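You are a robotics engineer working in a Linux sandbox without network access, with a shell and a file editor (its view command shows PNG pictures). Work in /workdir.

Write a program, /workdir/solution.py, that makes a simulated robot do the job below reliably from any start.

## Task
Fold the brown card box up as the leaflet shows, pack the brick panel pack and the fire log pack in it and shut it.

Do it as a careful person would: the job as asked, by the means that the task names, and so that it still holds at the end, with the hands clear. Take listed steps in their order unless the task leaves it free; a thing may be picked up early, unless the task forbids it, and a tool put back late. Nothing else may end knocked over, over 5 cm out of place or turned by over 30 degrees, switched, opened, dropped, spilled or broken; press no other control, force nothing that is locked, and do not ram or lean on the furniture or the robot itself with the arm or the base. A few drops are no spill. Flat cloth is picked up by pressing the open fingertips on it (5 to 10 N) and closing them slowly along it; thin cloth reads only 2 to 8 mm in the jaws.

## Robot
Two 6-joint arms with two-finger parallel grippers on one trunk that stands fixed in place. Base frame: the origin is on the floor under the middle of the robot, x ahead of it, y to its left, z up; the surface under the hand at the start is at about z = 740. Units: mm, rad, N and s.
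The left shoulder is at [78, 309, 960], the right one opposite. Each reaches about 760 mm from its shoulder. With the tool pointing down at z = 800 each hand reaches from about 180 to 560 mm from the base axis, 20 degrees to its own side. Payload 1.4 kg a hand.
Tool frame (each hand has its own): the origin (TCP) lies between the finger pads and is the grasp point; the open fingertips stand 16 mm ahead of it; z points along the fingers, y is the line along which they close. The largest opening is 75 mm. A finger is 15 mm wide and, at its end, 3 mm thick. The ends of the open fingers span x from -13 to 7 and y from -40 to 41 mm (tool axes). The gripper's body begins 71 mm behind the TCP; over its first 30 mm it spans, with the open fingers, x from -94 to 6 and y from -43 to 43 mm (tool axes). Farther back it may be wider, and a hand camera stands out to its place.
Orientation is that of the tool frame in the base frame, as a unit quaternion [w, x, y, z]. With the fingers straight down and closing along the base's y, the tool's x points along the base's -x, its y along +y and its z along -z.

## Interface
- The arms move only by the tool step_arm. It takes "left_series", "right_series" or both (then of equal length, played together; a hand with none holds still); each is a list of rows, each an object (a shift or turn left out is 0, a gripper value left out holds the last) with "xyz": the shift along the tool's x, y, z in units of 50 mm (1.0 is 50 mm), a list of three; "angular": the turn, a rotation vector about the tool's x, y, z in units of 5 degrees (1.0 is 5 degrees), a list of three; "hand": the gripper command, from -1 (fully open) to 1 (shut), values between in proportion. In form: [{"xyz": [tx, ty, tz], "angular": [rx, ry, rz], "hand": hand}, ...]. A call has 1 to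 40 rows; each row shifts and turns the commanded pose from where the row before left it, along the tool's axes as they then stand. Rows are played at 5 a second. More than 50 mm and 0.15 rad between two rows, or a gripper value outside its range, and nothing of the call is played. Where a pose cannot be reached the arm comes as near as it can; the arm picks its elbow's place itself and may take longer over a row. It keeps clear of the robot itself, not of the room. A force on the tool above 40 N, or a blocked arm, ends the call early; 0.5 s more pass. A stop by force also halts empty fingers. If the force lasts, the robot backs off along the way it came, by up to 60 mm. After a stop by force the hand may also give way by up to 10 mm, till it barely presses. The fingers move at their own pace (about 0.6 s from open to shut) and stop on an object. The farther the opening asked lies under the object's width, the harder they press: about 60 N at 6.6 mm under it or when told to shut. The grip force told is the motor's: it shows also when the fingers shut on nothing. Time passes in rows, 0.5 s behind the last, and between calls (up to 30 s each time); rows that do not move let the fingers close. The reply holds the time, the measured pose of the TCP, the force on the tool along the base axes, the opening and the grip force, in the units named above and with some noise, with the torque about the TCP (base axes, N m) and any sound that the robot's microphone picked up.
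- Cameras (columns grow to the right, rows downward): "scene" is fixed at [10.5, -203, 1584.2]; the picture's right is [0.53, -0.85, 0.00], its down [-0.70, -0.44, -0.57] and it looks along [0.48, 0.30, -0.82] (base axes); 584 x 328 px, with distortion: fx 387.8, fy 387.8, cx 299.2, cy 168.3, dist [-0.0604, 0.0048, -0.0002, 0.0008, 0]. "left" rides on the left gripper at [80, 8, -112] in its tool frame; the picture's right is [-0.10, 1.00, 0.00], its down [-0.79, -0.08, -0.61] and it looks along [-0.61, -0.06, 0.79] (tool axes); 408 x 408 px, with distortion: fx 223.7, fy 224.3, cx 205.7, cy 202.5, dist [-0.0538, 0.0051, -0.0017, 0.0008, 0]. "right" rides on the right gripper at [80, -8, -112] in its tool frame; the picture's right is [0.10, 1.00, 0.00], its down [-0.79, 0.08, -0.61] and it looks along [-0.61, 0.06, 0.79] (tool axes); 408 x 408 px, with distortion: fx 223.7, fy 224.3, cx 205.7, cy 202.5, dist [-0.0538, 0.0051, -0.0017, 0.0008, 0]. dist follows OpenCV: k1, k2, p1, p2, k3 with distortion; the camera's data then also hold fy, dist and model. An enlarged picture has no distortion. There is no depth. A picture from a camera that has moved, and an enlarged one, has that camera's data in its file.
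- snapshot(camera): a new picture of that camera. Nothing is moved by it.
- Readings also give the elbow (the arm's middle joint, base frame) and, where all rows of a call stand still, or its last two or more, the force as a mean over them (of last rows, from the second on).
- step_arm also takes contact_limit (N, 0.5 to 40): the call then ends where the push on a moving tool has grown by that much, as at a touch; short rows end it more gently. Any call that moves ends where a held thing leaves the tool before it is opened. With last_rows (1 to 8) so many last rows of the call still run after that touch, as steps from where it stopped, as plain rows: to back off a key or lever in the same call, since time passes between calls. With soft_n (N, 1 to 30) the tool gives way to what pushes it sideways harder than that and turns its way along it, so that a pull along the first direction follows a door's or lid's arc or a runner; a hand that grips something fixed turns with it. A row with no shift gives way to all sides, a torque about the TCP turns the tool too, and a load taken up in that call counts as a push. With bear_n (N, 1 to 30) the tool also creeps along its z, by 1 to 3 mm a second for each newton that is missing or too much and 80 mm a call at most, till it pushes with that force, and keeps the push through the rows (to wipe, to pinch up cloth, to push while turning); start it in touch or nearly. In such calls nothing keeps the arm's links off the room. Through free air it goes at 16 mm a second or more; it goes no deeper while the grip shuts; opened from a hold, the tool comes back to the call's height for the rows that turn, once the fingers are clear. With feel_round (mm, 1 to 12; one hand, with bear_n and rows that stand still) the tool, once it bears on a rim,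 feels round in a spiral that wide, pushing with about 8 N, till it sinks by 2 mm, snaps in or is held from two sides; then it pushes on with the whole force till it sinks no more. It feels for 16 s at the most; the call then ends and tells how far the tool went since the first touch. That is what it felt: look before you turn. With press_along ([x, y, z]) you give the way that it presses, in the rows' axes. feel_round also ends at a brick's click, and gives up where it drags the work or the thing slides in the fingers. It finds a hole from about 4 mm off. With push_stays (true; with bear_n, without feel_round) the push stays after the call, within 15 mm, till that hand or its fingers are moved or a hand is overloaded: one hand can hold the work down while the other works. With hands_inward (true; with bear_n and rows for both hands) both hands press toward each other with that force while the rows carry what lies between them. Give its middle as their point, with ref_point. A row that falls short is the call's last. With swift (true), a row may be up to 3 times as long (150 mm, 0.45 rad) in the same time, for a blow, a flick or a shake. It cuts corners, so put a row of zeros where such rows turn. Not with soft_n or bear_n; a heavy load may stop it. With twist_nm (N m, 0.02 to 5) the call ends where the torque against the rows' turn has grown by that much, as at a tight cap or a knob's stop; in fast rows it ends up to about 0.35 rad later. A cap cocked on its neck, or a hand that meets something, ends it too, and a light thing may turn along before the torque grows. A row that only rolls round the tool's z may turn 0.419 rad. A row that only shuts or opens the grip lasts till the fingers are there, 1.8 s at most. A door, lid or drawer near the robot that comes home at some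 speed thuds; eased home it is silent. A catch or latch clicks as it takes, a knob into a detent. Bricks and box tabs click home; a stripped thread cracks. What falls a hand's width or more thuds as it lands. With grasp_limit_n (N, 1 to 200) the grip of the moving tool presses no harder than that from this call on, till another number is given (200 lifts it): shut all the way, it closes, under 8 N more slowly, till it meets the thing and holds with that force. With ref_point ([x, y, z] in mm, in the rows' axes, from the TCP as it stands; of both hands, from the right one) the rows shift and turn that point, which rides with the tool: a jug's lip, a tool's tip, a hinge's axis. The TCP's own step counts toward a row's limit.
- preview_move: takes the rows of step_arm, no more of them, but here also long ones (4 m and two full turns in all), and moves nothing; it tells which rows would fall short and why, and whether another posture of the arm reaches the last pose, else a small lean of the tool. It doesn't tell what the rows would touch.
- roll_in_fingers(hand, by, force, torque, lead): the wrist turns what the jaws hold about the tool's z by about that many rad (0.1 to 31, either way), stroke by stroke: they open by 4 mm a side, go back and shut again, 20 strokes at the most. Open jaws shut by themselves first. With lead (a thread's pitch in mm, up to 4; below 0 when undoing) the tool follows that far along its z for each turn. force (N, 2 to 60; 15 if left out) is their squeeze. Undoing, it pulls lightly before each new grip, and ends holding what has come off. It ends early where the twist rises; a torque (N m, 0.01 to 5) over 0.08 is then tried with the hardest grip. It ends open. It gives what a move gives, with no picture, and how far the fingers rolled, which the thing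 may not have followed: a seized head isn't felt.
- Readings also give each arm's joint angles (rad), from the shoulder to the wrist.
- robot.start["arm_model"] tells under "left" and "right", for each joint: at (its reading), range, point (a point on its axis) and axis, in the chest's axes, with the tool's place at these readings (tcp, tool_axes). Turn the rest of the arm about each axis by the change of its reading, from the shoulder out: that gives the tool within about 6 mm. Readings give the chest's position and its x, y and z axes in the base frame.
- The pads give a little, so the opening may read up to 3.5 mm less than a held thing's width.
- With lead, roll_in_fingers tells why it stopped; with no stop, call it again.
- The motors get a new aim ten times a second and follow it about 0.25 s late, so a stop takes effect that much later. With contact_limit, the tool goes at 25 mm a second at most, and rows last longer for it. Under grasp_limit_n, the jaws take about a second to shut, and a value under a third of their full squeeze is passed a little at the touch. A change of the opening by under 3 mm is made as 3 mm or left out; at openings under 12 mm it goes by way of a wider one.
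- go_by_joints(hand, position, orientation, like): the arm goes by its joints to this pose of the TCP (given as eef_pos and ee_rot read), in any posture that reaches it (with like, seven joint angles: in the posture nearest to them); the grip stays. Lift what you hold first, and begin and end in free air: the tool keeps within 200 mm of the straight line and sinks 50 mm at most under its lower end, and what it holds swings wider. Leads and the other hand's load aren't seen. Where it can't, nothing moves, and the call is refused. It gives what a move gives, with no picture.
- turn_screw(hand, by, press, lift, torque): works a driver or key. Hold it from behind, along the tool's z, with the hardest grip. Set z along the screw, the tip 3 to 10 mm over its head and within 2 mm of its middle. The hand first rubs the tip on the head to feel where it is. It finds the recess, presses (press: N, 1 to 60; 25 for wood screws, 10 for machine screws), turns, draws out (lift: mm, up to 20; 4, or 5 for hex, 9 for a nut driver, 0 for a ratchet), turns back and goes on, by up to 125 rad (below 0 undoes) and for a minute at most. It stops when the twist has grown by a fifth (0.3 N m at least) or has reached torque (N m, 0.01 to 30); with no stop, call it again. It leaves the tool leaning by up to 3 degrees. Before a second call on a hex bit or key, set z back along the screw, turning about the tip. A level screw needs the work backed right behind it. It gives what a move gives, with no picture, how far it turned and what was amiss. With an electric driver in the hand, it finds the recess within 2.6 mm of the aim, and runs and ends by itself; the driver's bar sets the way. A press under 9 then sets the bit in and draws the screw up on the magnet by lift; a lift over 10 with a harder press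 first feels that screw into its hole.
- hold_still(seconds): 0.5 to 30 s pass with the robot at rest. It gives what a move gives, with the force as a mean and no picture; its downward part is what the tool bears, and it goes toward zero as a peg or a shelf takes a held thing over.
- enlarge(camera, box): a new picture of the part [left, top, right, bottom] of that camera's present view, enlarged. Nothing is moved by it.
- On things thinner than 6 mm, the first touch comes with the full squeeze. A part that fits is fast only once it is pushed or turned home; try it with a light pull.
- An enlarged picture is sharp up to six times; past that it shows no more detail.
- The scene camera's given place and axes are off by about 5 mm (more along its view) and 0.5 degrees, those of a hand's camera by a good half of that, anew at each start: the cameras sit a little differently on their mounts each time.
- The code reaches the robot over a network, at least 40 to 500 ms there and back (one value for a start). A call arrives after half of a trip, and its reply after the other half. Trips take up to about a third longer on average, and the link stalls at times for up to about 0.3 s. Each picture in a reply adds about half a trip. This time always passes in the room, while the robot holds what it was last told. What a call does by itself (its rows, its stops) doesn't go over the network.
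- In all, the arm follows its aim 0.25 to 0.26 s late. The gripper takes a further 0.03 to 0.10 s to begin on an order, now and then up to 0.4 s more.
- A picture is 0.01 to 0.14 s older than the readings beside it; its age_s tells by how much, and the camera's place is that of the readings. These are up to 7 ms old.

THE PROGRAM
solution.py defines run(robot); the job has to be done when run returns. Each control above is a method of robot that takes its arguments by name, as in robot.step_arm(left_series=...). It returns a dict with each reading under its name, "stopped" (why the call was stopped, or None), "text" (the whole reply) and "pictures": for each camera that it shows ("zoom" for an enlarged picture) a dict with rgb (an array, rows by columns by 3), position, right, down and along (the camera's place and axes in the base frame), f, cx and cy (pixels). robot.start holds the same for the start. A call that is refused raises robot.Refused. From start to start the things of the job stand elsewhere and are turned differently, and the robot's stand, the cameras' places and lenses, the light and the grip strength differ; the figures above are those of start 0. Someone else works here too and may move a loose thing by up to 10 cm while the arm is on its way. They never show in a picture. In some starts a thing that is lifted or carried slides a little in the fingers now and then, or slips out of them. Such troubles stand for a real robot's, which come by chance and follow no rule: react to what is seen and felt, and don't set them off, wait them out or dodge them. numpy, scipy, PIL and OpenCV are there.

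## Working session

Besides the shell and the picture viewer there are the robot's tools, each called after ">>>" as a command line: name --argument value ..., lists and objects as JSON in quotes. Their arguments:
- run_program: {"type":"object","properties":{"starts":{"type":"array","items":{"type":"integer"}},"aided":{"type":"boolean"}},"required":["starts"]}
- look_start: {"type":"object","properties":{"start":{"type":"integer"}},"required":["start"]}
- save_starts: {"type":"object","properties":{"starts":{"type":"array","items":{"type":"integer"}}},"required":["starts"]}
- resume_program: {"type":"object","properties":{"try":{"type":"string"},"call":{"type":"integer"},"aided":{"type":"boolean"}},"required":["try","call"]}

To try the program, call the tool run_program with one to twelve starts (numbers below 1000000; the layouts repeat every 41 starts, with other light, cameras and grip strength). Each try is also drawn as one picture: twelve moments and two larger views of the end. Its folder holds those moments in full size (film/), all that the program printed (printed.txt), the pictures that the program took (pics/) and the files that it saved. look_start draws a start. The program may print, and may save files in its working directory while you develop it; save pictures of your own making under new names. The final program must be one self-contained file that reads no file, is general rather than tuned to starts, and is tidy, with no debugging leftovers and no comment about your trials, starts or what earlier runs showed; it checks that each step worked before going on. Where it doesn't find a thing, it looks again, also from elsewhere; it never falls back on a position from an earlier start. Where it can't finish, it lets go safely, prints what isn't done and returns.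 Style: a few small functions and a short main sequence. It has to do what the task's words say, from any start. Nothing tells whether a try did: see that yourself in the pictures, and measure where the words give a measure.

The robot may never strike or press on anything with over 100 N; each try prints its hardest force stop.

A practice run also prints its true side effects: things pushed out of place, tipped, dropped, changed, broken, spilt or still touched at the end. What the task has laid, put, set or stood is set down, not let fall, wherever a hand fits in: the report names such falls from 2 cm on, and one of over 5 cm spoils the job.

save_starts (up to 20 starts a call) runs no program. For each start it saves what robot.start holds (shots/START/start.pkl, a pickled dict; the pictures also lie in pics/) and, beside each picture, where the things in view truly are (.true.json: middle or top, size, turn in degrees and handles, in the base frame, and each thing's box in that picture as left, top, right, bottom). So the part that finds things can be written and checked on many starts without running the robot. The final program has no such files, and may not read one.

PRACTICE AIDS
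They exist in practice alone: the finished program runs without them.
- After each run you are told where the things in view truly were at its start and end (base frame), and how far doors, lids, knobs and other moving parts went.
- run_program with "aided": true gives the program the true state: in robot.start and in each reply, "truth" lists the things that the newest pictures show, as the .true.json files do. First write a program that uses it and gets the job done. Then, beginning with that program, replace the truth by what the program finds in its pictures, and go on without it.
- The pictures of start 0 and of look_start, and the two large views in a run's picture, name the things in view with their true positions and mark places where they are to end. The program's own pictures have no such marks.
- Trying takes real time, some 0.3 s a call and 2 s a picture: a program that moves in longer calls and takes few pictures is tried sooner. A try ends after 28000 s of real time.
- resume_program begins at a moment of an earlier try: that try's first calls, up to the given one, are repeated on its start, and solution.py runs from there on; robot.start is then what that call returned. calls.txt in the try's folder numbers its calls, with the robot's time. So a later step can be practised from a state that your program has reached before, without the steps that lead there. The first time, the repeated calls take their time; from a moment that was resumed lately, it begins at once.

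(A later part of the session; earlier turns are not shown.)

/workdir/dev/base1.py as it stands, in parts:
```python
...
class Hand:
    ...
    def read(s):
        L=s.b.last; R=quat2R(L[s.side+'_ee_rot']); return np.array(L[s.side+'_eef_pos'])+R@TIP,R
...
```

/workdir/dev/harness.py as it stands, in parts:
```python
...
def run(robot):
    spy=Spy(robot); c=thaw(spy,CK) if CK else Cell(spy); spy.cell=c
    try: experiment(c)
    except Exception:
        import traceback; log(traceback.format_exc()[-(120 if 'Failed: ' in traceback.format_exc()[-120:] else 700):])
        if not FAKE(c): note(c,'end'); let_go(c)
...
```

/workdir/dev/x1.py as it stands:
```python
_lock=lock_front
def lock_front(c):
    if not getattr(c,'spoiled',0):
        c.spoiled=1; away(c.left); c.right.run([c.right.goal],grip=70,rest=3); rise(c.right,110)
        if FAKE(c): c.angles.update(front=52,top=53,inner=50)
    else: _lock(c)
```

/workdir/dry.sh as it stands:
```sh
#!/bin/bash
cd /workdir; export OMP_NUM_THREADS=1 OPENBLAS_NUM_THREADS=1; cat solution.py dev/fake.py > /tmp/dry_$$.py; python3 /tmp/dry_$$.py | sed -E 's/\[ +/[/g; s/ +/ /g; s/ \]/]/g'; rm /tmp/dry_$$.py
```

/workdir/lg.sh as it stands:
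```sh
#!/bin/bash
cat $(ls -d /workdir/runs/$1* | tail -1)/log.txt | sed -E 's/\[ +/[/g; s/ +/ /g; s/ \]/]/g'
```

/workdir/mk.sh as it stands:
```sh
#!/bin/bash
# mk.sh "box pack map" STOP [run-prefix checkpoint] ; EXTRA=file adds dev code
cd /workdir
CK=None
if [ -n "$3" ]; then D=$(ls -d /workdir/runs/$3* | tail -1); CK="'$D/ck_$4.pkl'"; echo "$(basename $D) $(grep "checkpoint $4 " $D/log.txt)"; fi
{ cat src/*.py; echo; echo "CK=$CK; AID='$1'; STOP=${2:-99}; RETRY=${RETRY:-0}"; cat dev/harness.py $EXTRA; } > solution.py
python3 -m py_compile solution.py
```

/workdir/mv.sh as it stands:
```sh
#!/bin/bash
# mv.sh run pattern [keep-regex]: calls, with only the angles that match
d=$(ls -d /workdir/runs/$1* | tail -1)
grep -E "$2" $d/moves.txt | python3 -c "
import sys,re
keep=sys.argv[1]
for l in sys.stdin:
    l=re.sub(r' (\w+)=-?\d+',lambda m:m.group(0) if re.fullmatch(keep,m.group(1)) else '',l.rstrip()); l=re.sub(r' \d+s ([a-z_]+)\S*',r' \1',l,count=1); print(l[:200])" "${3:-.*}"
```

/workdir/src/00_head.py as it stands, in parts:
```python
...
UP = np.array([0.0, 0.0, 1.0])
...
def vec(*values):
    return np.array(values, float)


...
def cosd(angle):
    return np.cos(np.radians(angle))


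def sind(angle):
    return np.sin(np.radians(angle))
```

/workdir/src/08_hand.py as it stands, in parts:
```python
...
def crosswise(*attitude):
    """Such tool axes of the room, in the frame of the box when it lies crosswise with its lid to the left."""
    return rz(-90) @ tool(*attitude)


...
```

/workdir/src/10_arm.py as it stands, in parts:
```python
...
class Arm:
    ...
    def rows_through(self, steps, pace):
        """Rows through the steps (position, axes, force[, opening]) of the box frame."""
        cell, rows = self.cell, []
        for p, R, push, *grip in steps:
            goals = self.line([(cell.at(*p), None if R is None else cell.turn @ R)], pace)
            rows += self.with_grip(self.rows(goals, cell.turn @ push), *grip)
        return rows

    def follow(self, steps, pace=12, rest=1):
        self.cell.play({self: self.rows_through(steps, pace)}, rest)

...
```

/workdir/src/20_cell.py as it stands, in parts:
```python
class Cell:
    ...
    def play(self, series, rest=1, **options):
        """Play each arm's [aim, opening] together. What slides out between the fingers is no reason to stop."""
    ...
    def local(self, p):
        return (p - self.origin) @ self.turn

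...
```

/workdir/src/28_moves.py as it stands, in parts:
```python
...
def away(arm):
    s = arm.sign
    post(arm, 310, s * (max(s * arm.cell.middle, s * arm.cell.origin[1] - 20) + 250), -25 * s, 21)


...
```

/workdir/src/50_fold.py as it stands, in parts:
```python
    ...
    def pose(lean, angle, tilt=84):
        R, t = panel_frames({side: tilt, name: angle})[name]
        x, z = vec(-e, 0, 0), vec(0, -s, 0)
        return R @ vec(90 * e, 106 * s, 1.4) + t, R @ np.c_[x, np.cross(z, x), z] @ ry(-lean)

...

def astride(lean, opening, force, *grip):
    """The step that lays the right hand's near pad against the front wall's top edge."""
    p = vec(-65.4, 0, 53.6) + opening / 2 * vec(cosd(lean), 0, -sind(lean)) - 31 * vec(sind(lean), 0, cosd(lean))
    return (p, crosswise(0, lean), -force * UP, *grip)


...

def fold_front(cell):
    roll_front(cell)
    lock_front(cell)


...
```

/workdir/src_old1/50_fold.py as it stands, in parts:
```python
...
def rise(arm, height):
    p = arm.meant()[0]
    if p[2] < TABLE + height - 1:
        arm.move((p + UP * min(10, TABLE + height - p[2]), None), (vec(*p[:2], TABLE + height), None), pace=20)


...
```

```bash
cd /workdir && ./mv.sh 063 ' (roll_front|lock_front|raise_curled)' 'front|top|inner|LS|LFE' | sed -E 's/roll_front|lock_front|raise_curled_front//' | cut -c1-130
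```

```text
#594  R[-53.3 -1.7 51.3] e[-0.1 -1.7 5.9] w59.3 box(370,28;90) front=93 inner=14 LFE=110 LS=81 top=58
#595  R[-52. -2.5 48.6] e[1.2 -2.5 10.7] w59.3 box(370,28;90) front=93 inner=20 LFE=111 LS=82 top=59
#596  R[-50.8 -2.5 46.8] e[3.5 -2.5 15.2] w55.3 box(370,28;90) front=92 inner=23 LFE=112 LS=83 top=60
#597  R[-49.7 -2. 44.6] e[6.9 -2. 18.2] w48.7 box(370,28;90) front=92 inner=29 LFE=111 LS=85 top=62
#598  R[-50.2 -2. 43.7] e[6.4 -2. 17.3] w48.7 box(370,28;90) front=92 inner=30 LFE=111 LS=86 top=62
#599  R[-51.2 -1.9 41.9] e[5.5 -1.9 15.5] w48.8 box(370,28;90) front=91 inner=34 LFE=111 LS=86 top=61
#600  R[-52.1 -1.1 40.7] e[4.5 -1.1 14.4] w49.0 box(370,28;90) front=91 inner=39 LFE=111 LS=87 top=59
#601  R[-66.1 -0.8 13.5] e[-7.2 -0.8 -10.2] w43.6 box(370,28;90) front=89 inner=65 LFE=90 LS=90 top=94
#602  R[-65.7 -1.3 13.8] e[-5. -1.3 -8.6] w39.8 box(370,28;90) front=89 inner=67 LFE=90 LS=90 top=94
#603  R[-52.9 -2.8 21.4] e[4.3 -2.8 -1.6] w32.1 box(370,28;90) front=88 inner=57 LFE=90 LS=89 top=89
#606  R[-53.4 -2.7 26.5] e[3.8 -2.7 3.4] w70.1 box(370,29;91) front=57 inner=34 LFE=89 LS=80 top=50
#620  R[-58. -2.5 62.3] e[3.9 -2.5 6.7] w75.0 box(369,34;91) front=59 inner=34 LFE=89 LS=80 top=50
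#621  R[-50.7 -2.4 66.9] e[3.7 -2.4 6.7] w75.0 box(369,34;91) front=70 inner=34 LFE=89 LS=80 top=50
#622  R[-46.5 -1.9 66.1] e[3. -1.9 5.8] w67.1 box(369,34;91) front=80 inner=34 LFE=89 LS=80 top=50
#623  R[-41.3 -2.8 61.1] e[2.9 -2.8 5.3] w53.8 box(369,34;91) front=91 inner=33 LFE=99 LS=80 top=44
#624  R[-43.7 -3. 46.8] e[1.3 -3. -0.8] w46.0 box(369,34;91) front=91 inner=50 LFE=98 LS=82 top=42
#625  R[-49. -2.8 44.8] e[4.2 -2.8 -0.6] w59.0 box(369,34;91) front=86 inner=46 LFE=93 LS=82 top=50
#626  R[-51.5 -1.9 32.9] e[1.6 -1.9 -4.9] w59.1 box(369,34;91) front=86 inner=58 LFE=90 LS=85 top=56
#627  R[-54. -2.2 23.3] e[0.3 -2.2 -8.3] w55.2 box(369,34;91) front=87 inner=59 LFE=89 LS=87 top=71
#628  R[-65.4 -1.4 13.1] e[-8.8 -1.4 -13.2] w48.5 box(369,34;91) front=88 inner=66 LFE=90 LS=89 top=89
#629  R[-66.9 -1.8 12.6] e[-8. -1.8 -11.1] w44.8 box(369,34;91) front=89 inner=69 LFE=90 LS=89 top=91
#630  R[-65.8 -1.8 13.9] e[-5. -1.8 -8.5] w40.9 box(369,34;91) front=89 inner=71 LFE=90 LS=89 top=91
#631  R[-54. -3.2 19.9] e[3.2 -3.2 -3.2] w33.2 box(369,34;91) front=88 inner=62 LFE=90 LS=89 top=86
#634  R[-54.3 -7.4 20.] e[3.6 -7.4 1.1] w34.4 box(374,36;92) front=90 inner=65 LFE=92 LS=89 top=90
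#635  R[-60.2 -8.6 21.4] e[5.5 -8.6 0.2] w15.9 box(375,38;92) front=90 inner=110 LFE=90 LS=88 top=70
#636  R[-58.2 -8.8 21.] e[4.8 -8.8 -0.9] w11.3 box(375,38;92) front=90 inner=108 LFE=90 LS=88 top=72
#637  R[-58.6 -7.4 20.7] e[1.8 -7.4 -1.9] w8.7 box(373,36;91) front=90 inner=112 LFE=90 LS=88 top=68
#638  R[-58.9 -6.7 18.4] e[1.5 -6.7 -2.3] w8.7 box(373,36;91) front=90 inner=112 LFE=90 LS=88 top=68
#639  R[-59.6 -5.8 16.3] e[0.8 -5.9 -4.3] w8.7 box(373,36;91) front=90 inner=112 LFE=90 LS=88 top=68
#640  R[-60.7 -4.6 14.3] e[-0.3 -4.6 -6.3] w8.7 box(373,36;91) front=90 inner=111 LFE=90 LS=88 top=69
#641  R[-60.9 -4.3 14.1] e[-0.5 -4.3 -6.5] w8.7 box(373,36;91) front=90 inner=110 LFE=90 LS=88 top=70
#642  R[-60.9 -4.3 13.6] e[-0.5 -4.3 -7.1] w8.8 box(373,36;91) front=90 inner=109 LFE=90 LS=88 top=71
#643  R[-59.1 -6.6 16.6] e[1.3 -6.6 -4.1] w8.8 box(374,36;91) front=90 inner=108 LFE=90 LS=88 top=72
#644  R[-58.4 -6.7 20.9] e[2. -6.7 0.3] w8.8 box(373,36;91) front=90 inner=108 LFE=90 LS=88 top=72
#645  R[-59.4 -4. 22.5] e[1. -4. 2.] w19.0 box(371,30;91 tilt1) front=89 inner=95 LFE=90 LS=88 top=70
#646  R[-57.9 -4.5 24.1] e[2.5 -4.5 3.5] w40.0 box(371,28;91) front=87 inner=79 LFE=89 LS=88 top=65
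#661  R[-56.9 -5.5 62.5] e[4.7 -5.5 6.7] w75.0 box(372,38;92) front=59 inner=61 LFE=87 LS=82 top=48
#662  R[-50.7 -5.1 66.2] e[3.5 -5.1 5.8] w75.0 box(372,38;92) front=68 inner=60 LFE=88 LS=82 top=46
#663  R[-46.6 -4.1 65.4] e[2.8 -4.1 5.1] w65.5 box(372,38;92) front=80 inner=59 LFE=94 LS=82 top=44
#664  R[-40.8 -4.7 62.2] e[3.3 -4.7 6.3] w53.8 box(372,38;92) front=91 inner=59 LFE=95 LS=82 top=42
#665  R[-44.7 -2.3 42.1] e[0.3 -2.3 -5.5] w44.9 box(372,38;92) front=87 inner=68 LFE=92 LS=83 top=39
#666  R[-49.2 -1.7 41.8] e[4. -1.7 -3.5] w59.0 box(372,38;92) front=81 inner=68 LFE=88 LS=83 top=40
#667  R[-50.3 -0.9 35.] e[2.8 -0.9 -2.8] w59.1 box(372,38;92) front=82 inner=75 LFE=88 LS=84 top=39
#668  R[-52.8 -0.8 20.8] e[1.5 -0.8 -10.7] w53.4 box(372,38;92) front=85 inner=85 LFE=89 LS=87 top=50
#669  R[-72. 0.4 8.6] e[-15.4 0.4 -17.7] w49.5 box(372,38;92) front=89 inner=99 LFE=90 LS=88 top=68
#670  R[-71.9 0.8 8.8] e[-12.9 0.8 -14.9] w42.9 box(372,38;92) front=89 inner=100 LFE=90 LS=88 top=71
#671  R[-71.2 0.6 9.6] e[-10.4 0.6 -12.8] w39.0 box(372,38;92) front=89 inner=103 LFE=90 LS=88 top=71
#672  R[-57.9 -1.3 16.7] e[-0.6 -1.3 -6.4] w32.3 box(372,38;92) front=88 inner=89 LFE=89 LS=88 top=70
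#675  R[-56.5 -7.8 20.7] e[1.5 -7.8 1.8] w35.6 box(379,40;93) front=88 inner=90 LFE=89 LS=88 top=68
#676  R[-64.2 -5.5 15.9] e[1.4 -5.6 -5.3] w17.8 box(379,40;92) front=90 inner=109 LFE=90 LS=88 top=72
#677  R[-59.1 -5. 20.5] e[3.8 -5. -1.4] w10.0 box(378,40;92 tilt3) front=90 inner=109 LFE=90 LS=88 top=71
#678  R[-61.3 -2.9 14.9] e[-0.9 -2.9 -7.7] w8.6 box(376,37;92) front=90 inner=110 LFE=90 LS=88 top=70
#679  R[-61.9 -2. 11.8] e[-1.5 -2. -3.1] w8.6 box(376,37;92) front=90 inner=110 LFE=90 LS=88 top=70
#680  R[-61.8 -1.4 10.2] e[-1.4 -1.4 -4.7] w8.6 box(376,37;92) front=90 inner=110 LFE=90 LS=88 top=70
#681  R[-62.7 -0.3 8.6] e[-2.3 -0.3 -6.4] w8.6 box(376,37;92) front=90 inner=110 LFE=90 LS=88 top=70
#682  R[-60.3 -2.7 15.] e[0.1 -2.7 2.5] w8.6 box(376,37;92) front=90 inner=110 LFE=90 LS=88 top=70
#683  R[-60.6 -2.2 15.2] e[-0.2 -2.3 2.6] w18.9 box(375,34;92) front=89 inner=98 LFE=90 LS=88 top=69
#684  R[-57.3 -3.9 18.4] e[3.1 -3.9 5.8] w39.9 box(376,32;92) front=87 inner=80 LFE=89 LS=88 top=66
```

```bash
cd /workdir && cat > /tmp/ed.py <<'E'
s=open('src/50_fold.py').read()
a=s.index('def astride'); b=s.index('def fold_front')
s=s[:a]+'''def astride(lean, depth, gap, force):
    """The step that takes the front wall so deep between the right hand's jaws, with a gap before the far finger."""
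    opening = 9.5 * cosd(lean) + depth * sind(lean) + gap
    p = vec(-65.4, 0, 53.6) + opening / 2 * vec(cosd(lean), 0, -sind(lean)) - depth * vec(sind(lean), 0, cosd(lean))
    return p, crosswise(0, lean), -force * UP, opening


def lock_front(cell):
    """Rock the hand so that it lifts the inner wall's tabs over the floor to just short of their slots;
    then squeeze the double wall and stroke it down till the tabs click home."""
    arm, clicks = cell.right, cell.clicks
    away(cell.left)
    for lean in (17, 20, 23):
        depth = 53.6 - cell.local(arm.pose()[0])[2]
        arm.follow([astride(turn, depth, 16, 1) for turn in (0, lean / 2, lean)], rest=2)
        depth = (53.6 - cell.local(arm.pose()[0])[2] - arm.grip / 2 * sind(lean)) / cosd(lean)
        for turn, force in ((lean, 4), (lean / 2, 4), (0, 4), (0, 7)):
            cell.play({arm: arm.rows_through([astride(turn, depth, 4, force)], 4)}, rest=3, grasp_limit_n=16)
        for grip, force in ((20, 13), (20, 20), (12, 27), (9, 28)):
            if cell.clicks == clicks and cell.local(arm.pose()[0])[2] > 8 and cell.last['right_gripper_width'] > 5:
                cell.play({arm: arm.rows_through([(*astride(0, depth, 0, force)[:3], 0)], 20)}, rest=3, grasp_limit_n=grip)
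        for force in (12, 3):
            arm.follow([astride(0, depth, 0, force)[:3]], rest=2)
        if cell.clicks > clicks or cell.last['right_gripper_width'] < 5:
            break
    arm.run([arm.goal], push=-UP, grip=19, rest=2)
    arm.run([arm.goal], grip=40, rest=3)
    rise(arm, 80)


'''+s[b:]
open('src/50_fold.py','w').write(s)
E
python3 /tmp/ed.py;  RETRY=1 EXTRA=dev/x1.py ./mk.sh "box pack map" 99 058_start13 8; S=13 QUICK=1 ./dry.sh | tail -20 | cut -c1-220
```

```text
058_start13 == checkpoint 8 call 580 1144s
 > DONE {}
```

```bash
cd /workdir && sed -i 's|opening = 9.5 \* cosd(lean) + depth \* sind(lean) + gap|opening = (9.5 + depth * sind(lean) + gap) / cosd(lean)|' src/50_fold.py; RETRY=1 EXTRA=dev/x1.py ./mk.sh "box pack map" 99 058_start13 8; S=13 QUICK=1 ./dry.sh | tail -20 | cut -c1-220
```

```text
058_start13 == checkpoint 8 call 580 1144s
 > DONE {}
```

>>> resume_program --try "058_start13" --call 580 --aided true

```text
start 13: the program ran to its end; ended at 1806 s after 367 calls; force stops 0; side effects: none; picture: runs/064_start13/film.png
truly, at the start (base frame, mm): brown card box middle [416.0, 214.0, 741.0], turned -112.0 degrees; brick panel pack middle [484.0, -58.0, 748.0], turned 139.0 degrees; brown card box inside top [417.0, 213.0, 743.0], turned -112.0 degrees; fire log pack middle [728.0, 72.0, 748.0], turned 9.0 degrees; brown card box front wall middle [332.0, 247.0, 741.0], turned to -0.0 degrees (shut 90.0, open 0.0); brown card box wall top middle [305.0, 258.0, 741.0], turned to -0.0 degrees (shut 90.0, open 0.0); brown card box inner wall middle [279.0, 269.0, 741.0], turned to -0.0 degrees (shut 90.0, open 0.0); brown card box left front ear middle [370.0, 342.0, 741.0], turned to -0.0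 degrees (shut 90.0, open 0.0); brown card box right front ear middle [294.0, 153.0, 741.0], turned to -0.0 degrees (shut 90.0, open 0.0); brown card box left side middle [453.0, 309.0, 741.0], turned to -0.0 degrees (shut 90.0, open 0.0); brown card box right side middle [378.0, 119.0, 741.0], turned to -0.0 degrees (shut 90.0, open 0.0); brown card box back wall middle [499.0, 181.0, 741.0], turned to -0.0 degrees (shut 90.0, open 0.0); brown card box left back ear middle [536.0, 276.0, 741.0], turned to 0.0 degrees (shut 90.0, open 0.0); brown card box right back ear middle [461.0, 86.0, 741.0], turned to 0.0 degrees (shut 90.0, open 0.0); stair tread middle [533.0, -592.0, 773.0], turned -94.0 degrees; stair tread middle [533.0, -270.0, 773.0], turned 96.0 degrees
truly, at the end (base frame, mm): brown card box middle [368.0, 33.0, 742.0], turned 0.0 degrees; brick panel pack middle [339.0, 39.0, 751.0], turned -90.0 degrees; brown card box inside top [368.0, 35.0, 743.0], turned 0.0 degrees; fire log pack middle [396.0, 38.0, 752.0], turned 90.0 degrees; brown card box lid flap middle [366.0, 260.0, 813.0], turned to 50.3 degrees (shut 90.0, open 0.0); brown card box left lid wing middle [294.0, 195.0, 785.0], turned to 88.1 degrees (shut 90.0, open 0.0); brown card box wall top middle [369.0, -28.0, 793.0], turned to 89.8 degrees (shut 90.0, open 0.0); brown card box front wall middle [369.0, -31.0, 767.0], turned to 89.4 degrees (shut 90.0, open 0.0); brown card box lid middle [367.0, 201.0, 767.0], turned to 25.6 degrees (shut 90.0, open 0.0); brown card box inner wall middle [369.0, -24.0, 767.0], turned to 89.4 degrees (shut 90.0, open 0.0); brown card box right lid wing middle [440.0, 197.0, 785.0], turned to 88.5 degrees (shut 90.0, open 0.0); brown card box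 left side middle [292.0, 32.0, 767.0], turned to 89.2 degrees (shut 90.0, open 0.0); brass tie rod middle [555.0, -158.0, 836.0], turned 90.0 degrees; brown card box left back ear middle [318.0, 102.0, 767.0], turned to 73.1 degrees (shut 90.0, open 0.0); brown card box back wall middle [368.0, 123.0, 742.0], turned to -0.1 degrees (shut 90.0, open 0.0); brown card box right side middle [445.0, 34.0, 767.0], turned to 89.3 degrees (shut 90.0, open 0.0)
truly, parts that move: brown card box front wall turns from 90 (shut) to 0 (open) degrees: -0 at the start, -0 to 93.3 on the way, 89.4 at the end; brown card box wall top turns from 90 (shut) to 0 (open) degrees: -0 at the start, -0 to 95.9 on the way, 89.8 at the end; brown card box inner wall turns from 90 (shut) to 0 (open) degrees: -0 at the start, -0 to 107.4 on the way, 89.4 at the end; brown card box left front ear turns from 90 (shut) to 0 (open) degrees: -0 at the start, -0 to 111 on the way, 89.6 at the end; brown card box right front ear turns from 90 (shut) to 0 (open) degrees: -0 at the start, -0 to 110.2 on the way, 89.6 at the end; brown card box left side turns from 90 (shut) to 0 (open) degrees: -0 at the start, -0 to 89.9 on the way, 89.2 at the end; brown card box right side turns from 90 (shut) to 0 (open) degrees: -0 at the start, -0 to 89.9 on the way, 89.3 at the end; brown card box back wall turns from 90 (shut) to 0 (open) degrees: -0 at the start, -0.5 to 1.7 on the way, -0.1 at the end
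```

```bash
cd /workdir && ./mv.sh 064 ' (lock_front)' 'front|top|inner' | sed -E 's/roll_front|lock_front|raise_curled_front//' | cut -c1-130 | head -40; ./lg.sh 064 | sed -E 's/ (L|R)(B|F)E=[0-9]+//g; s/ (front|inner|top|LS|RS)=(89|90)\b//g' | cut -c1-170
```

```text
#606  R[-54.4 -2. 25.1] e[2.8 -2. 2.] w70.1 box(370,26;90) front=57 inner=32 top=55
#638  R[-54.8 -7. 20.1] e[2.6 -7. 2.9] w36.7 box(375,33;92) front=89 inner=61 top=93
#639  R[-57.9 -7.8 20.8] e[5.1 -7.8 -1.3] w27.4 box(375,33;92) front=90 inner=79 top=84
#640  R[-58. -7.5 21.6] e[2.8 -7.5 -1.5] w19.2 box(375,34;92) front=89 inner=96 top=74 stopped in row 9 (right hand): the held thi
#641  R[-59.9 -7.4 18.8] e[0.9 -7.4 -4.3] w18.3 box(375,32;91) front=90 inner=96 top=74
#642  R[-60.3 -6.8 18.8] e[-1.6 -6.8 -5.3] w14.2 box(375,32;91) front=90 inner=107 top=70 stopped in row 5 (right hand): the held 
#643  R[-67.5 0.1 6.6] e[-8.8 0.1 -17.5] w14.2 box(373,25;91) front=90 inner=107 top=70
#644  R[-68.7 0.2 2.] e[-10.1 0.2 -22.1] w14.2 box(373,24;91) front=90 inner=107 top=70
#645  R[-69.2 -0.5 2.2] e[-8.5 -0.5 -22.] w14.2 box(373,24;91) front=90 inner=107 top=70
#646  R[-70.5 2.4 6.2] e[-9.9 2.4 -17.9] w14.1 box(371,20;91) front=90 inner=104 top=71
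#647  R[-67.7 -1.6 8.5] e[-7. -1.6 7.] w44.7 box(371,23;91) front=89 inner=104 top=70
#648  R[-70.4 -2.3 7.6] e[-5. -2.3 -3.5] w27.8 box(372,26;91) front=90 inner=105 top=69 stopped in row 6 (right hand): the held th
#649  R[-70.8 -3.1 6.9] e[-5.4 -3.1 -4.2] w27.7 box(372,26;91) front=90 inner=105 top=69
#650  R[-70.8 -2.7 5.1] e[-8.6 -2.7 -7.4] w19.8 box(372,28;91) front=90 inner=104 top=76 stopped in row 5 (right hand): the held t
#651  R[-69.8 -3.8 4.3] e[-7.7 -3.8 -8.2] w19.7 box(372,28;91) front=90 inner=104 top=76
#652  R[-66.8 -3.3 2.9] e[-8.1 -3.3 -10.7] w12.2 box(372,28;91) front=90 inner=102 top=78 stopped in row 5 (right hand): the held 
#653  R[-65.7 -3.8 3.1] e[-7.1 -3.8 -10.5] w12.2 box(372,27;91) front=90 inner=102 top=79
#654  R[-66.9 -3.6 1.5] e[-8.2 -3.6 -12.1] w12.2 box(372,27;91) front=90 inner=102 top=79
#655  R[-67.3 -3.7 1.6] e[-6.6 -3.7 -12.1] w12.3 box(372,27;91) front=90 inner=102 top=79
#656  R[-67.6 -1.5 4.7] e[-6.9 -1.5 -9.] w12.2 box(372,25;91) front=90 inner=100 top=79
#657  R[-68.8 -1.6 9.8] e[-6.6 -1.6 10.7] w47.9 box(372,30;91) front=90 inner=100 top=79
#658  R[-68.2 -2.4 8.] e[-2.3 -2.4 -5.4] w29.3 box(372,31;91) front=90 inner=100 top=79
#659  R[-68.1 -1.4 5.2] e[-5.7 -1.4 -9.7] w20.4 box(372,31;91) front=90 inner=100 top=80 heard: click, click | stopped in row 7 (r
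#660  R[-67.3 -3.1 4.1] e[-5. -3.1 -10.8] w20.4 box(372,31;91) front=90 inner=100 top=80
#661  R[-64.5 -2. 2.9] e[-5.8 -2. -13.4] w12.9 box(372,30;91) front=90 inner=100 top=80 stopped in row 6 (right hand): the held th
#662  R[-64.6 -3.6 2.5] e[-5.9 -3.6 -13.8] w12.9 box(372,30;91) front=90 inner=100 top=80
#663  R[-64.7 -2.9 1.1] e[-6. -2.9 -15.2] w13.0 box(372,30;91) front=90 inner=100 top=80
#664  R[-64.9 -3.6 1.9] e[-4.3 -3.6 -14.4] w13.0 box(372,30;91) front=90 inner=100 top=80
#665  R[-66.4 0.1 5.4] e[-5.7 0.1 -10.9] w12.9 box(371,26;90) front=90 inner=99 top=80
#666  R[-67.6 0.2 6.5] e[-7. 0.2 -9.8] w18.9 box(371,26;90) front=90 inner=99 top=80
#667  R[-67.2 -0.5 8.] e[-6.5 -0.5 -8.3] w39.9 box(371,26;90) front=90 inner=99 top=80
 > roll_front #603 box(370,28;90) front=88 inner=55 top=96
 box v1 0.88 d[2.5 -1. -1.] front=51/52 top=86/55 inner=72/32
 > roll_front #635 box(370,32;90) front=88 inner=57 top=93
 > lock_front #668 box(371,26;90) inner=99 top=80
 box v2 0.86 d[1.5 -1. 0.] front=86/90/80/99
== checkpoint 9 call 674 1304s
 > level_front #686 box(374,27;91)
 box v3 0.88 d[-0. -2.5 0.] front=88/89
== checkpoint 10 call 692 1331s
 > shift #708 box(308,99;0)
 box v4 0.88 d[3. 3. 0.] 
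 > lift right wing #736 box(309,99;2) RW=25
 > fold_wing right #745 box(309,99;2) RW=89
 box v5 0.88 d[2.1 5. -1.] RW=86/88
== checkpoint 11 call 752 1442s
 > lift left wing #774 box(311,97;1) LW=28 RW=88
 > fold_wing left #784 box(311,97;1) LW=88 RW=88
 box v6 0.87 d[0.5 4. -1.5] LW=78/88
== checkpoint 12 call 791 1517s
 > shift #803 box(369,32;90) LW=88 RW=88
 box v7 0.89 d[-1. -2. 0.] 
 > lift tuck #830 box(369,31;90) LW=88 RW=88 tuck=23
 > fold_tuck #841 box(369,31;90) LW=88 RW=88 tuck=56
 box v8 0.88 d[0. -2. 0.] tuck=57/56
== checkpoint 13 call 848 1619s
 pack v9 fire True 0.27 [336. -282. -27.] d[3.5 -3. -0.8]
 > put_in fire log pack #872 box(368,30;90) LW=88 RW=88 tuck=56
 box v10 0.80 d[1. -2. 0.] 
 pack v11 fire False 0.15 [397. 33. 90.]
== checkpoint 14 call 886 1685s
 pack v12 bric True 0.46 [335. -376. 93.] d[2. -8.5 -0.8]
 > put_in brick panel pack #909 box(368,30;90) LW=88 RW=88 tuck=56
 box v13 0.71 d[1. -2.5 0.2] 
 pack v14 bric True 0.50 [339. 36. -90.] d[1. 0.5 0.]
== checkpoint 15 call 923 1753s
 > raise_lid #941 box(368,33;90) back=2 LW=88 lid=26 RW=88 tuck=50
 box v15 0.70 d[0.5 -2. 1.] back=18/-0
stopped
```

```bash
cd /workdir && ./mv.sh 064 '<raise_lid| raise_lid' 'back|lid|tuck' | cut -c1-150 | tail -14; grep -n "def raise_lid" -A28 dev/s6.py dev/s7.py | head -60 | cut -c1-200
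```

```text
#928 steady R[-62.1 0.6 55.5] e[-3.2 0.6 -1.6] w0.0 box(368,30;90) tuck=56
#929 travel L[261.1 2.4 85.7] e[-2.6 2.4 -4.3] w30.0 box(368,30;90) tuck=56
#930 go L[260.8 3.3 43.1] e[-3. 3.3 -3.9] w26.9 box(368,30;90) tuck=56
#931 settle L[261.3 -1.8 46.3] e[-2.4 -1.8 -0.7] w26.9 box(368,30;90) tuck=56
#932 settle L[261.5 -3.5 49.4] e[-2.2 -3.5 2.4] w26.9 box(368,30;90) tuck=56
#933 settle L[261.9 -2.6 48.1] e[-1.8 -2.6 1.1] w26.9 box(368,30;90) tuck=56
#934 settle L[261.8 -2.3 47.6] e[-1.9 -2.3 0.6] w26.9 box(368,30;90) tuck=56
#935 raise_lid L[240. -1.5 15.2] e[-3.1 -1.5 -1.1] w26.9 box(368,30;90) tuck=56
#936 clasp L[240.1 -0.6 12.7] e[-2.9 -0.6 -3.6] w2.5 box(368,30;90) tuck=56
#937 raise_lid L[127.5 -5.2 179.7] e[7.6 -5.2 6.8] w2.5 box(369,30;90 tilt13) lid=54 tuck=39
#938 wait box(369,30;90 tilt13) lid=54 tuck=39
#939 raise_lid L[209.8 -1.2 107.6] e[0.7 -1.2 2.6] w2.5 box(368,33;90 tilt5) lid=31 tuck=49
#940 raise_lid L[207.7 -2.7 108.1] e[-1.3 -2.7 3.2] w30.5 box(368,33;90) back=2 lid=32 tuck=50
#941 raise_lid L[208.8 -1.9 154.1] e[-2. -1.9 0.1] w30.5 box(368,33;90) back=2 lid=26 tuck=50
```

View /workdir/runs/064_start13/film.png

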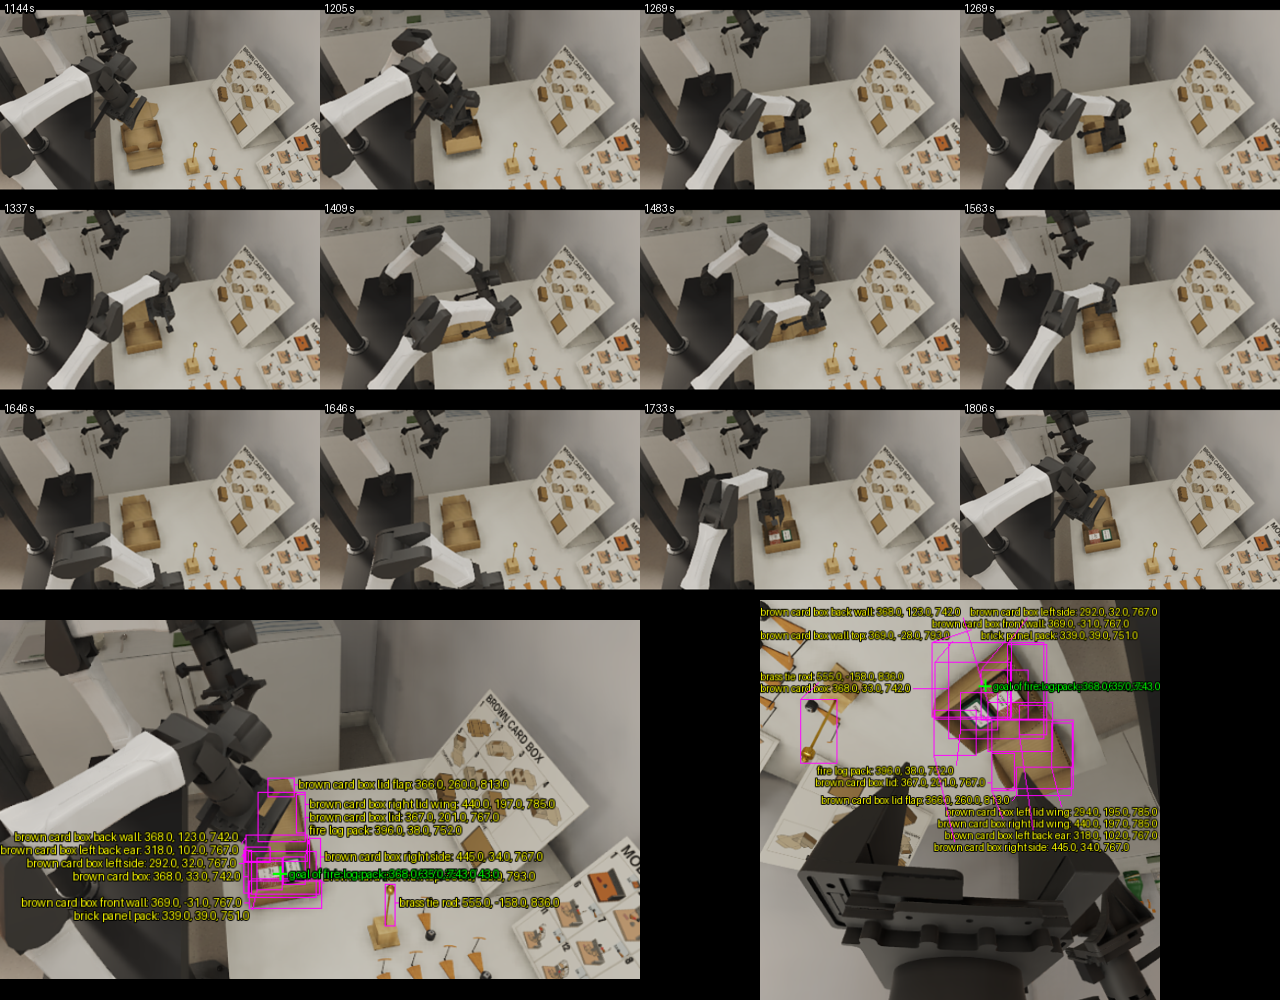

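```bash
cd /workdir; wc -l src/*.py; cat src/00_head.py src/05_model.py src/08_hand.py
```

```text
   57 src/00_head.py
   71 src/05_model.py
   31 src/08_hand.py
  212 src/10_arm.py
   68 src/20_cell.py
  192 src/25_sight.py
  102 src/28_moves.py
  126 src/30_calib.py
  196 src/40_packs.py
  338 src/50_fold.py
   77 src/90_main.py
 1470 total
"""Fold the card box as the leaflet shows, pack the two packs and shut the lid. Units: mm, N, s; angles in degrees
unless they are joint angles or rotation vectors (rad)."""
import re

import cv2
import numpy as np
from scipy.optimize import least_squares
from scipy.spatial import cKDTree
from scipy.spatial.distance import cdist
from scipy.spatial.transform import Rotation as Rot

TABLE = 740.0
UP = np.array([0.0, 0.0, 1.0])
DOWN = np.diag([-1.0, 1.0, -1.0])       # the tool pointing straight down, its camera toward the robot
TIP = np.array([0.0, 0.0, 16.0])        # the end of the shut fingers in the tool frame


class Failed(Exception):
    """A step did not work and could not be made good."""


def vec(*values):
    return np.array(values, float)


def unit(v):
    return v / (np.linalg.norm(v, axis=-1, keepdims=True) + 1e-12)


def rmat(v):
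    return cv2.Rodrigues(np.asarray(v, float))[0]


def rvec(R):
    return Rot.from_matrix(R).as_rotvec()


def rx(angle):
    return rmat([np.radians(angle), 0, 0])


def ry(angle):
    return rmat([0, np.radians(angle), 0])


def rz(angle):
    return rmat([0, 0, np.radians(angle)])


def cosd(angle):
    return np.cos(np.radians(angle))


def sind(angle):
    return np.sin(np.radians(angle))


# ---------------------------------------------------------------- shapes

THICK = 2.8
PACKS = {'brick panel pack': (81, 48, 16), 'fire log pack': (62, 42, 17)}


def mirrored(half):
    return half + [(u, -v) for u, v in half[::-1]]


def box_panels():
    """name: (parent, a point of the crease, its axis, outline); u runs from the front wall to the lid, v to the left."""
    panels = {
        'floor': (None, (0, 0), (0, 0), mirrored([(-64, 76.5), (64, 76.5)])),
        'front': ('floor', (-64, 0), (0, 1), mirrored([(-115, 77), (-64, 77)])),
        'top': ('front', (-115, 0), (0, 1), mirrored([(-122, 73.5), (-115, 73.5)])),
        'inner': ('top', (-122, 0), (0, 1), mirrored([(-170, 24), (-173, 26.5), (-173, 57.5), (-170, 60),
                                                       (-170, 70.5), (-122, 73.5)])),
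        'back': ('floor', (64, 0), (0, -1), mirrored([(64, 76.3), (115, 76.3)])),
        'lid': ('back', (115, 0), (0, -1), mirrored([(115, 72.3), (233, 72.3)])),
        'tuck': ('lid', (233, 0), (0, -1), mirrored([(233, 66.5), (275.5, 55)]))}
    ear = [(61, 79.5), (119.4, 79.5), (119.4, 114.8), (100, 125.2), (61, 125.2)]
    wing = [(121.3, 72), (226, 72), (210, 114.3), (168, 114.3), (153, 106.2), (139.7, 97.8), (130.5, 89.8), (124.4, 81.3)]
    for s, name in ((1, 'left'), (-1, 'right')):
        panels[name + ' side'] = ('floor', (0, 76.5 * s), (s, 0), [(u, v * s) for u, v in
                                                                    [(-61, 76.5), (61, 76.5), (61, 127.3), (-61, 127.3)]])
        panels[name + ' front ear'] = (name + ' side', (-61, 0), (0, 1), [(-u, v * s) for u, v in ear])
        panels[name + ' back ear'] = (name + ' side', (61, 0), (0, -1), [(u, v * s) for u, v in ear])
        panels[name + ' wing'] = ('lid', (0, 72 * s), (s, 0), [(u, v * s) for u, v in wing])
    return panels


PANELS = box_panels()
SLOTS = [[(-59, 23.5 * s), (-54.5, 23.5 * s), (-54.5, 60 * s), (-59, 60 * s)] for s in (1, -1)]


def panel_frames(angles):
    """name: (R, t) that takes the panel from the flat blank to its place in the box frame."""
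    frames = {'floor': (np.eye(3), np.zeros(3))}
    for name, (parent, point, axis, _) in PANELS.items():
        if parent:
            (R, t), point = frames[parent], vec(*point, THICK / 2)
            turn = rmat(vec(*axis, 0) * np.radians(angles.get(name, 0)))
            frames[name] = (R @ turn, t + R @ (point - turn @ point))
    return frames


def crease(name, angles, along=0):
    """A point of the panel's crease, and the way in which the panel points when flat and when folded square."""
    parent, point, axis, _ = PANELS[name]
    R, t = panel_frames(angles)[parent]
    return R @ (vec(*point, THICK / 2) + along * np.abs(vec(*axis, 0))) + t, R @ np.cross(UP, vec(*axis, 0)), R @ UP


def project(pic, P, pose=None):
    pos, R = pose if pose is not None else cam_pose(pic)
    d = (P - pos) @ R
    z = np.maximum(d[..., 2], 1e-3)
    x, y = d[..., 0] / z, d[..., 1] / z
    if 'dist' in pic:
        k1, k2, p1, p2 = pic['dist'][:4]
        r2 = np.minimum(x * x + y * y, 4.0)
        g = 1 + k1 * r2 + k2 * r2 * r2
        x, y = x * g + 2 * p1 * x * y + p2 * (r2 + 2 * x * x), y * g + p1 * (r2 + 2 * y * y) + 2 * p2 * x * y
    return np.stack([pic['f'] * x + pic['cx'], pic.get('fy', pic['f']) * y + pic['cy']], -1)


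def cam_pose(pic):
    return np.array(pic['position']), Rot.from_matrix(np.array([pic['right'], pic['down'], pic['along']]).T).as_matrix()


def block(xs, ys, zs):
    return np.array([(x, y, z) for x in xs for y in ys for z in zs], float)


def hand_solids(opening):
    """The hand as convex pieces, in tool axes from the tip."""
    sections = [(0, -5, 3), (-26, -29, 6), (-48, -50, 15), (-65, -93, 23.5), (-82, -93, 23.5)]   # z, least x, thickness
    solids = [np.vstack([block((x, 6.5), (s * opening / 2, s * (opening / 2 + t)), (z,)) for z, x, t in pair])
              for s in (1, -1) for pair in zip(sections, sections[1:])]
    return solids + [block((-90, 7), (-44, 44), (-78, -102)), block((-93, -15), (-29, 29), (-102, -160))]


CAMERA_SOLIDS = [block((60, 108), (-30, 30), (-112, -160)), block((-20, 80), (-8, 8), (-140, -160))]


def tool(lean_x=0, lean_y=0, roll=0):
    """Tool axes: rolled from DOWN, then with the wrist leaning by so much toward x and y."""
    return rmat(np.radians(vec(-lean_y, lean_x, 0))) @ rz(roll) @ DOWN


def crosswise(*attitude):
    """Such tool axes of the room, in the frame of the box when it lies crosswise with its lid to the left."""
    return rz(-90) @ tool(*attitude)


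def foremost(R, way, y=(-3, 3)):
    """The corner of the fingers' end that lies foremost along the way, from the tip."""
    corners = block((-5, 6.5), y, (0,)) @ R.T
    return corners[np.argmax(corners @ way)]
```

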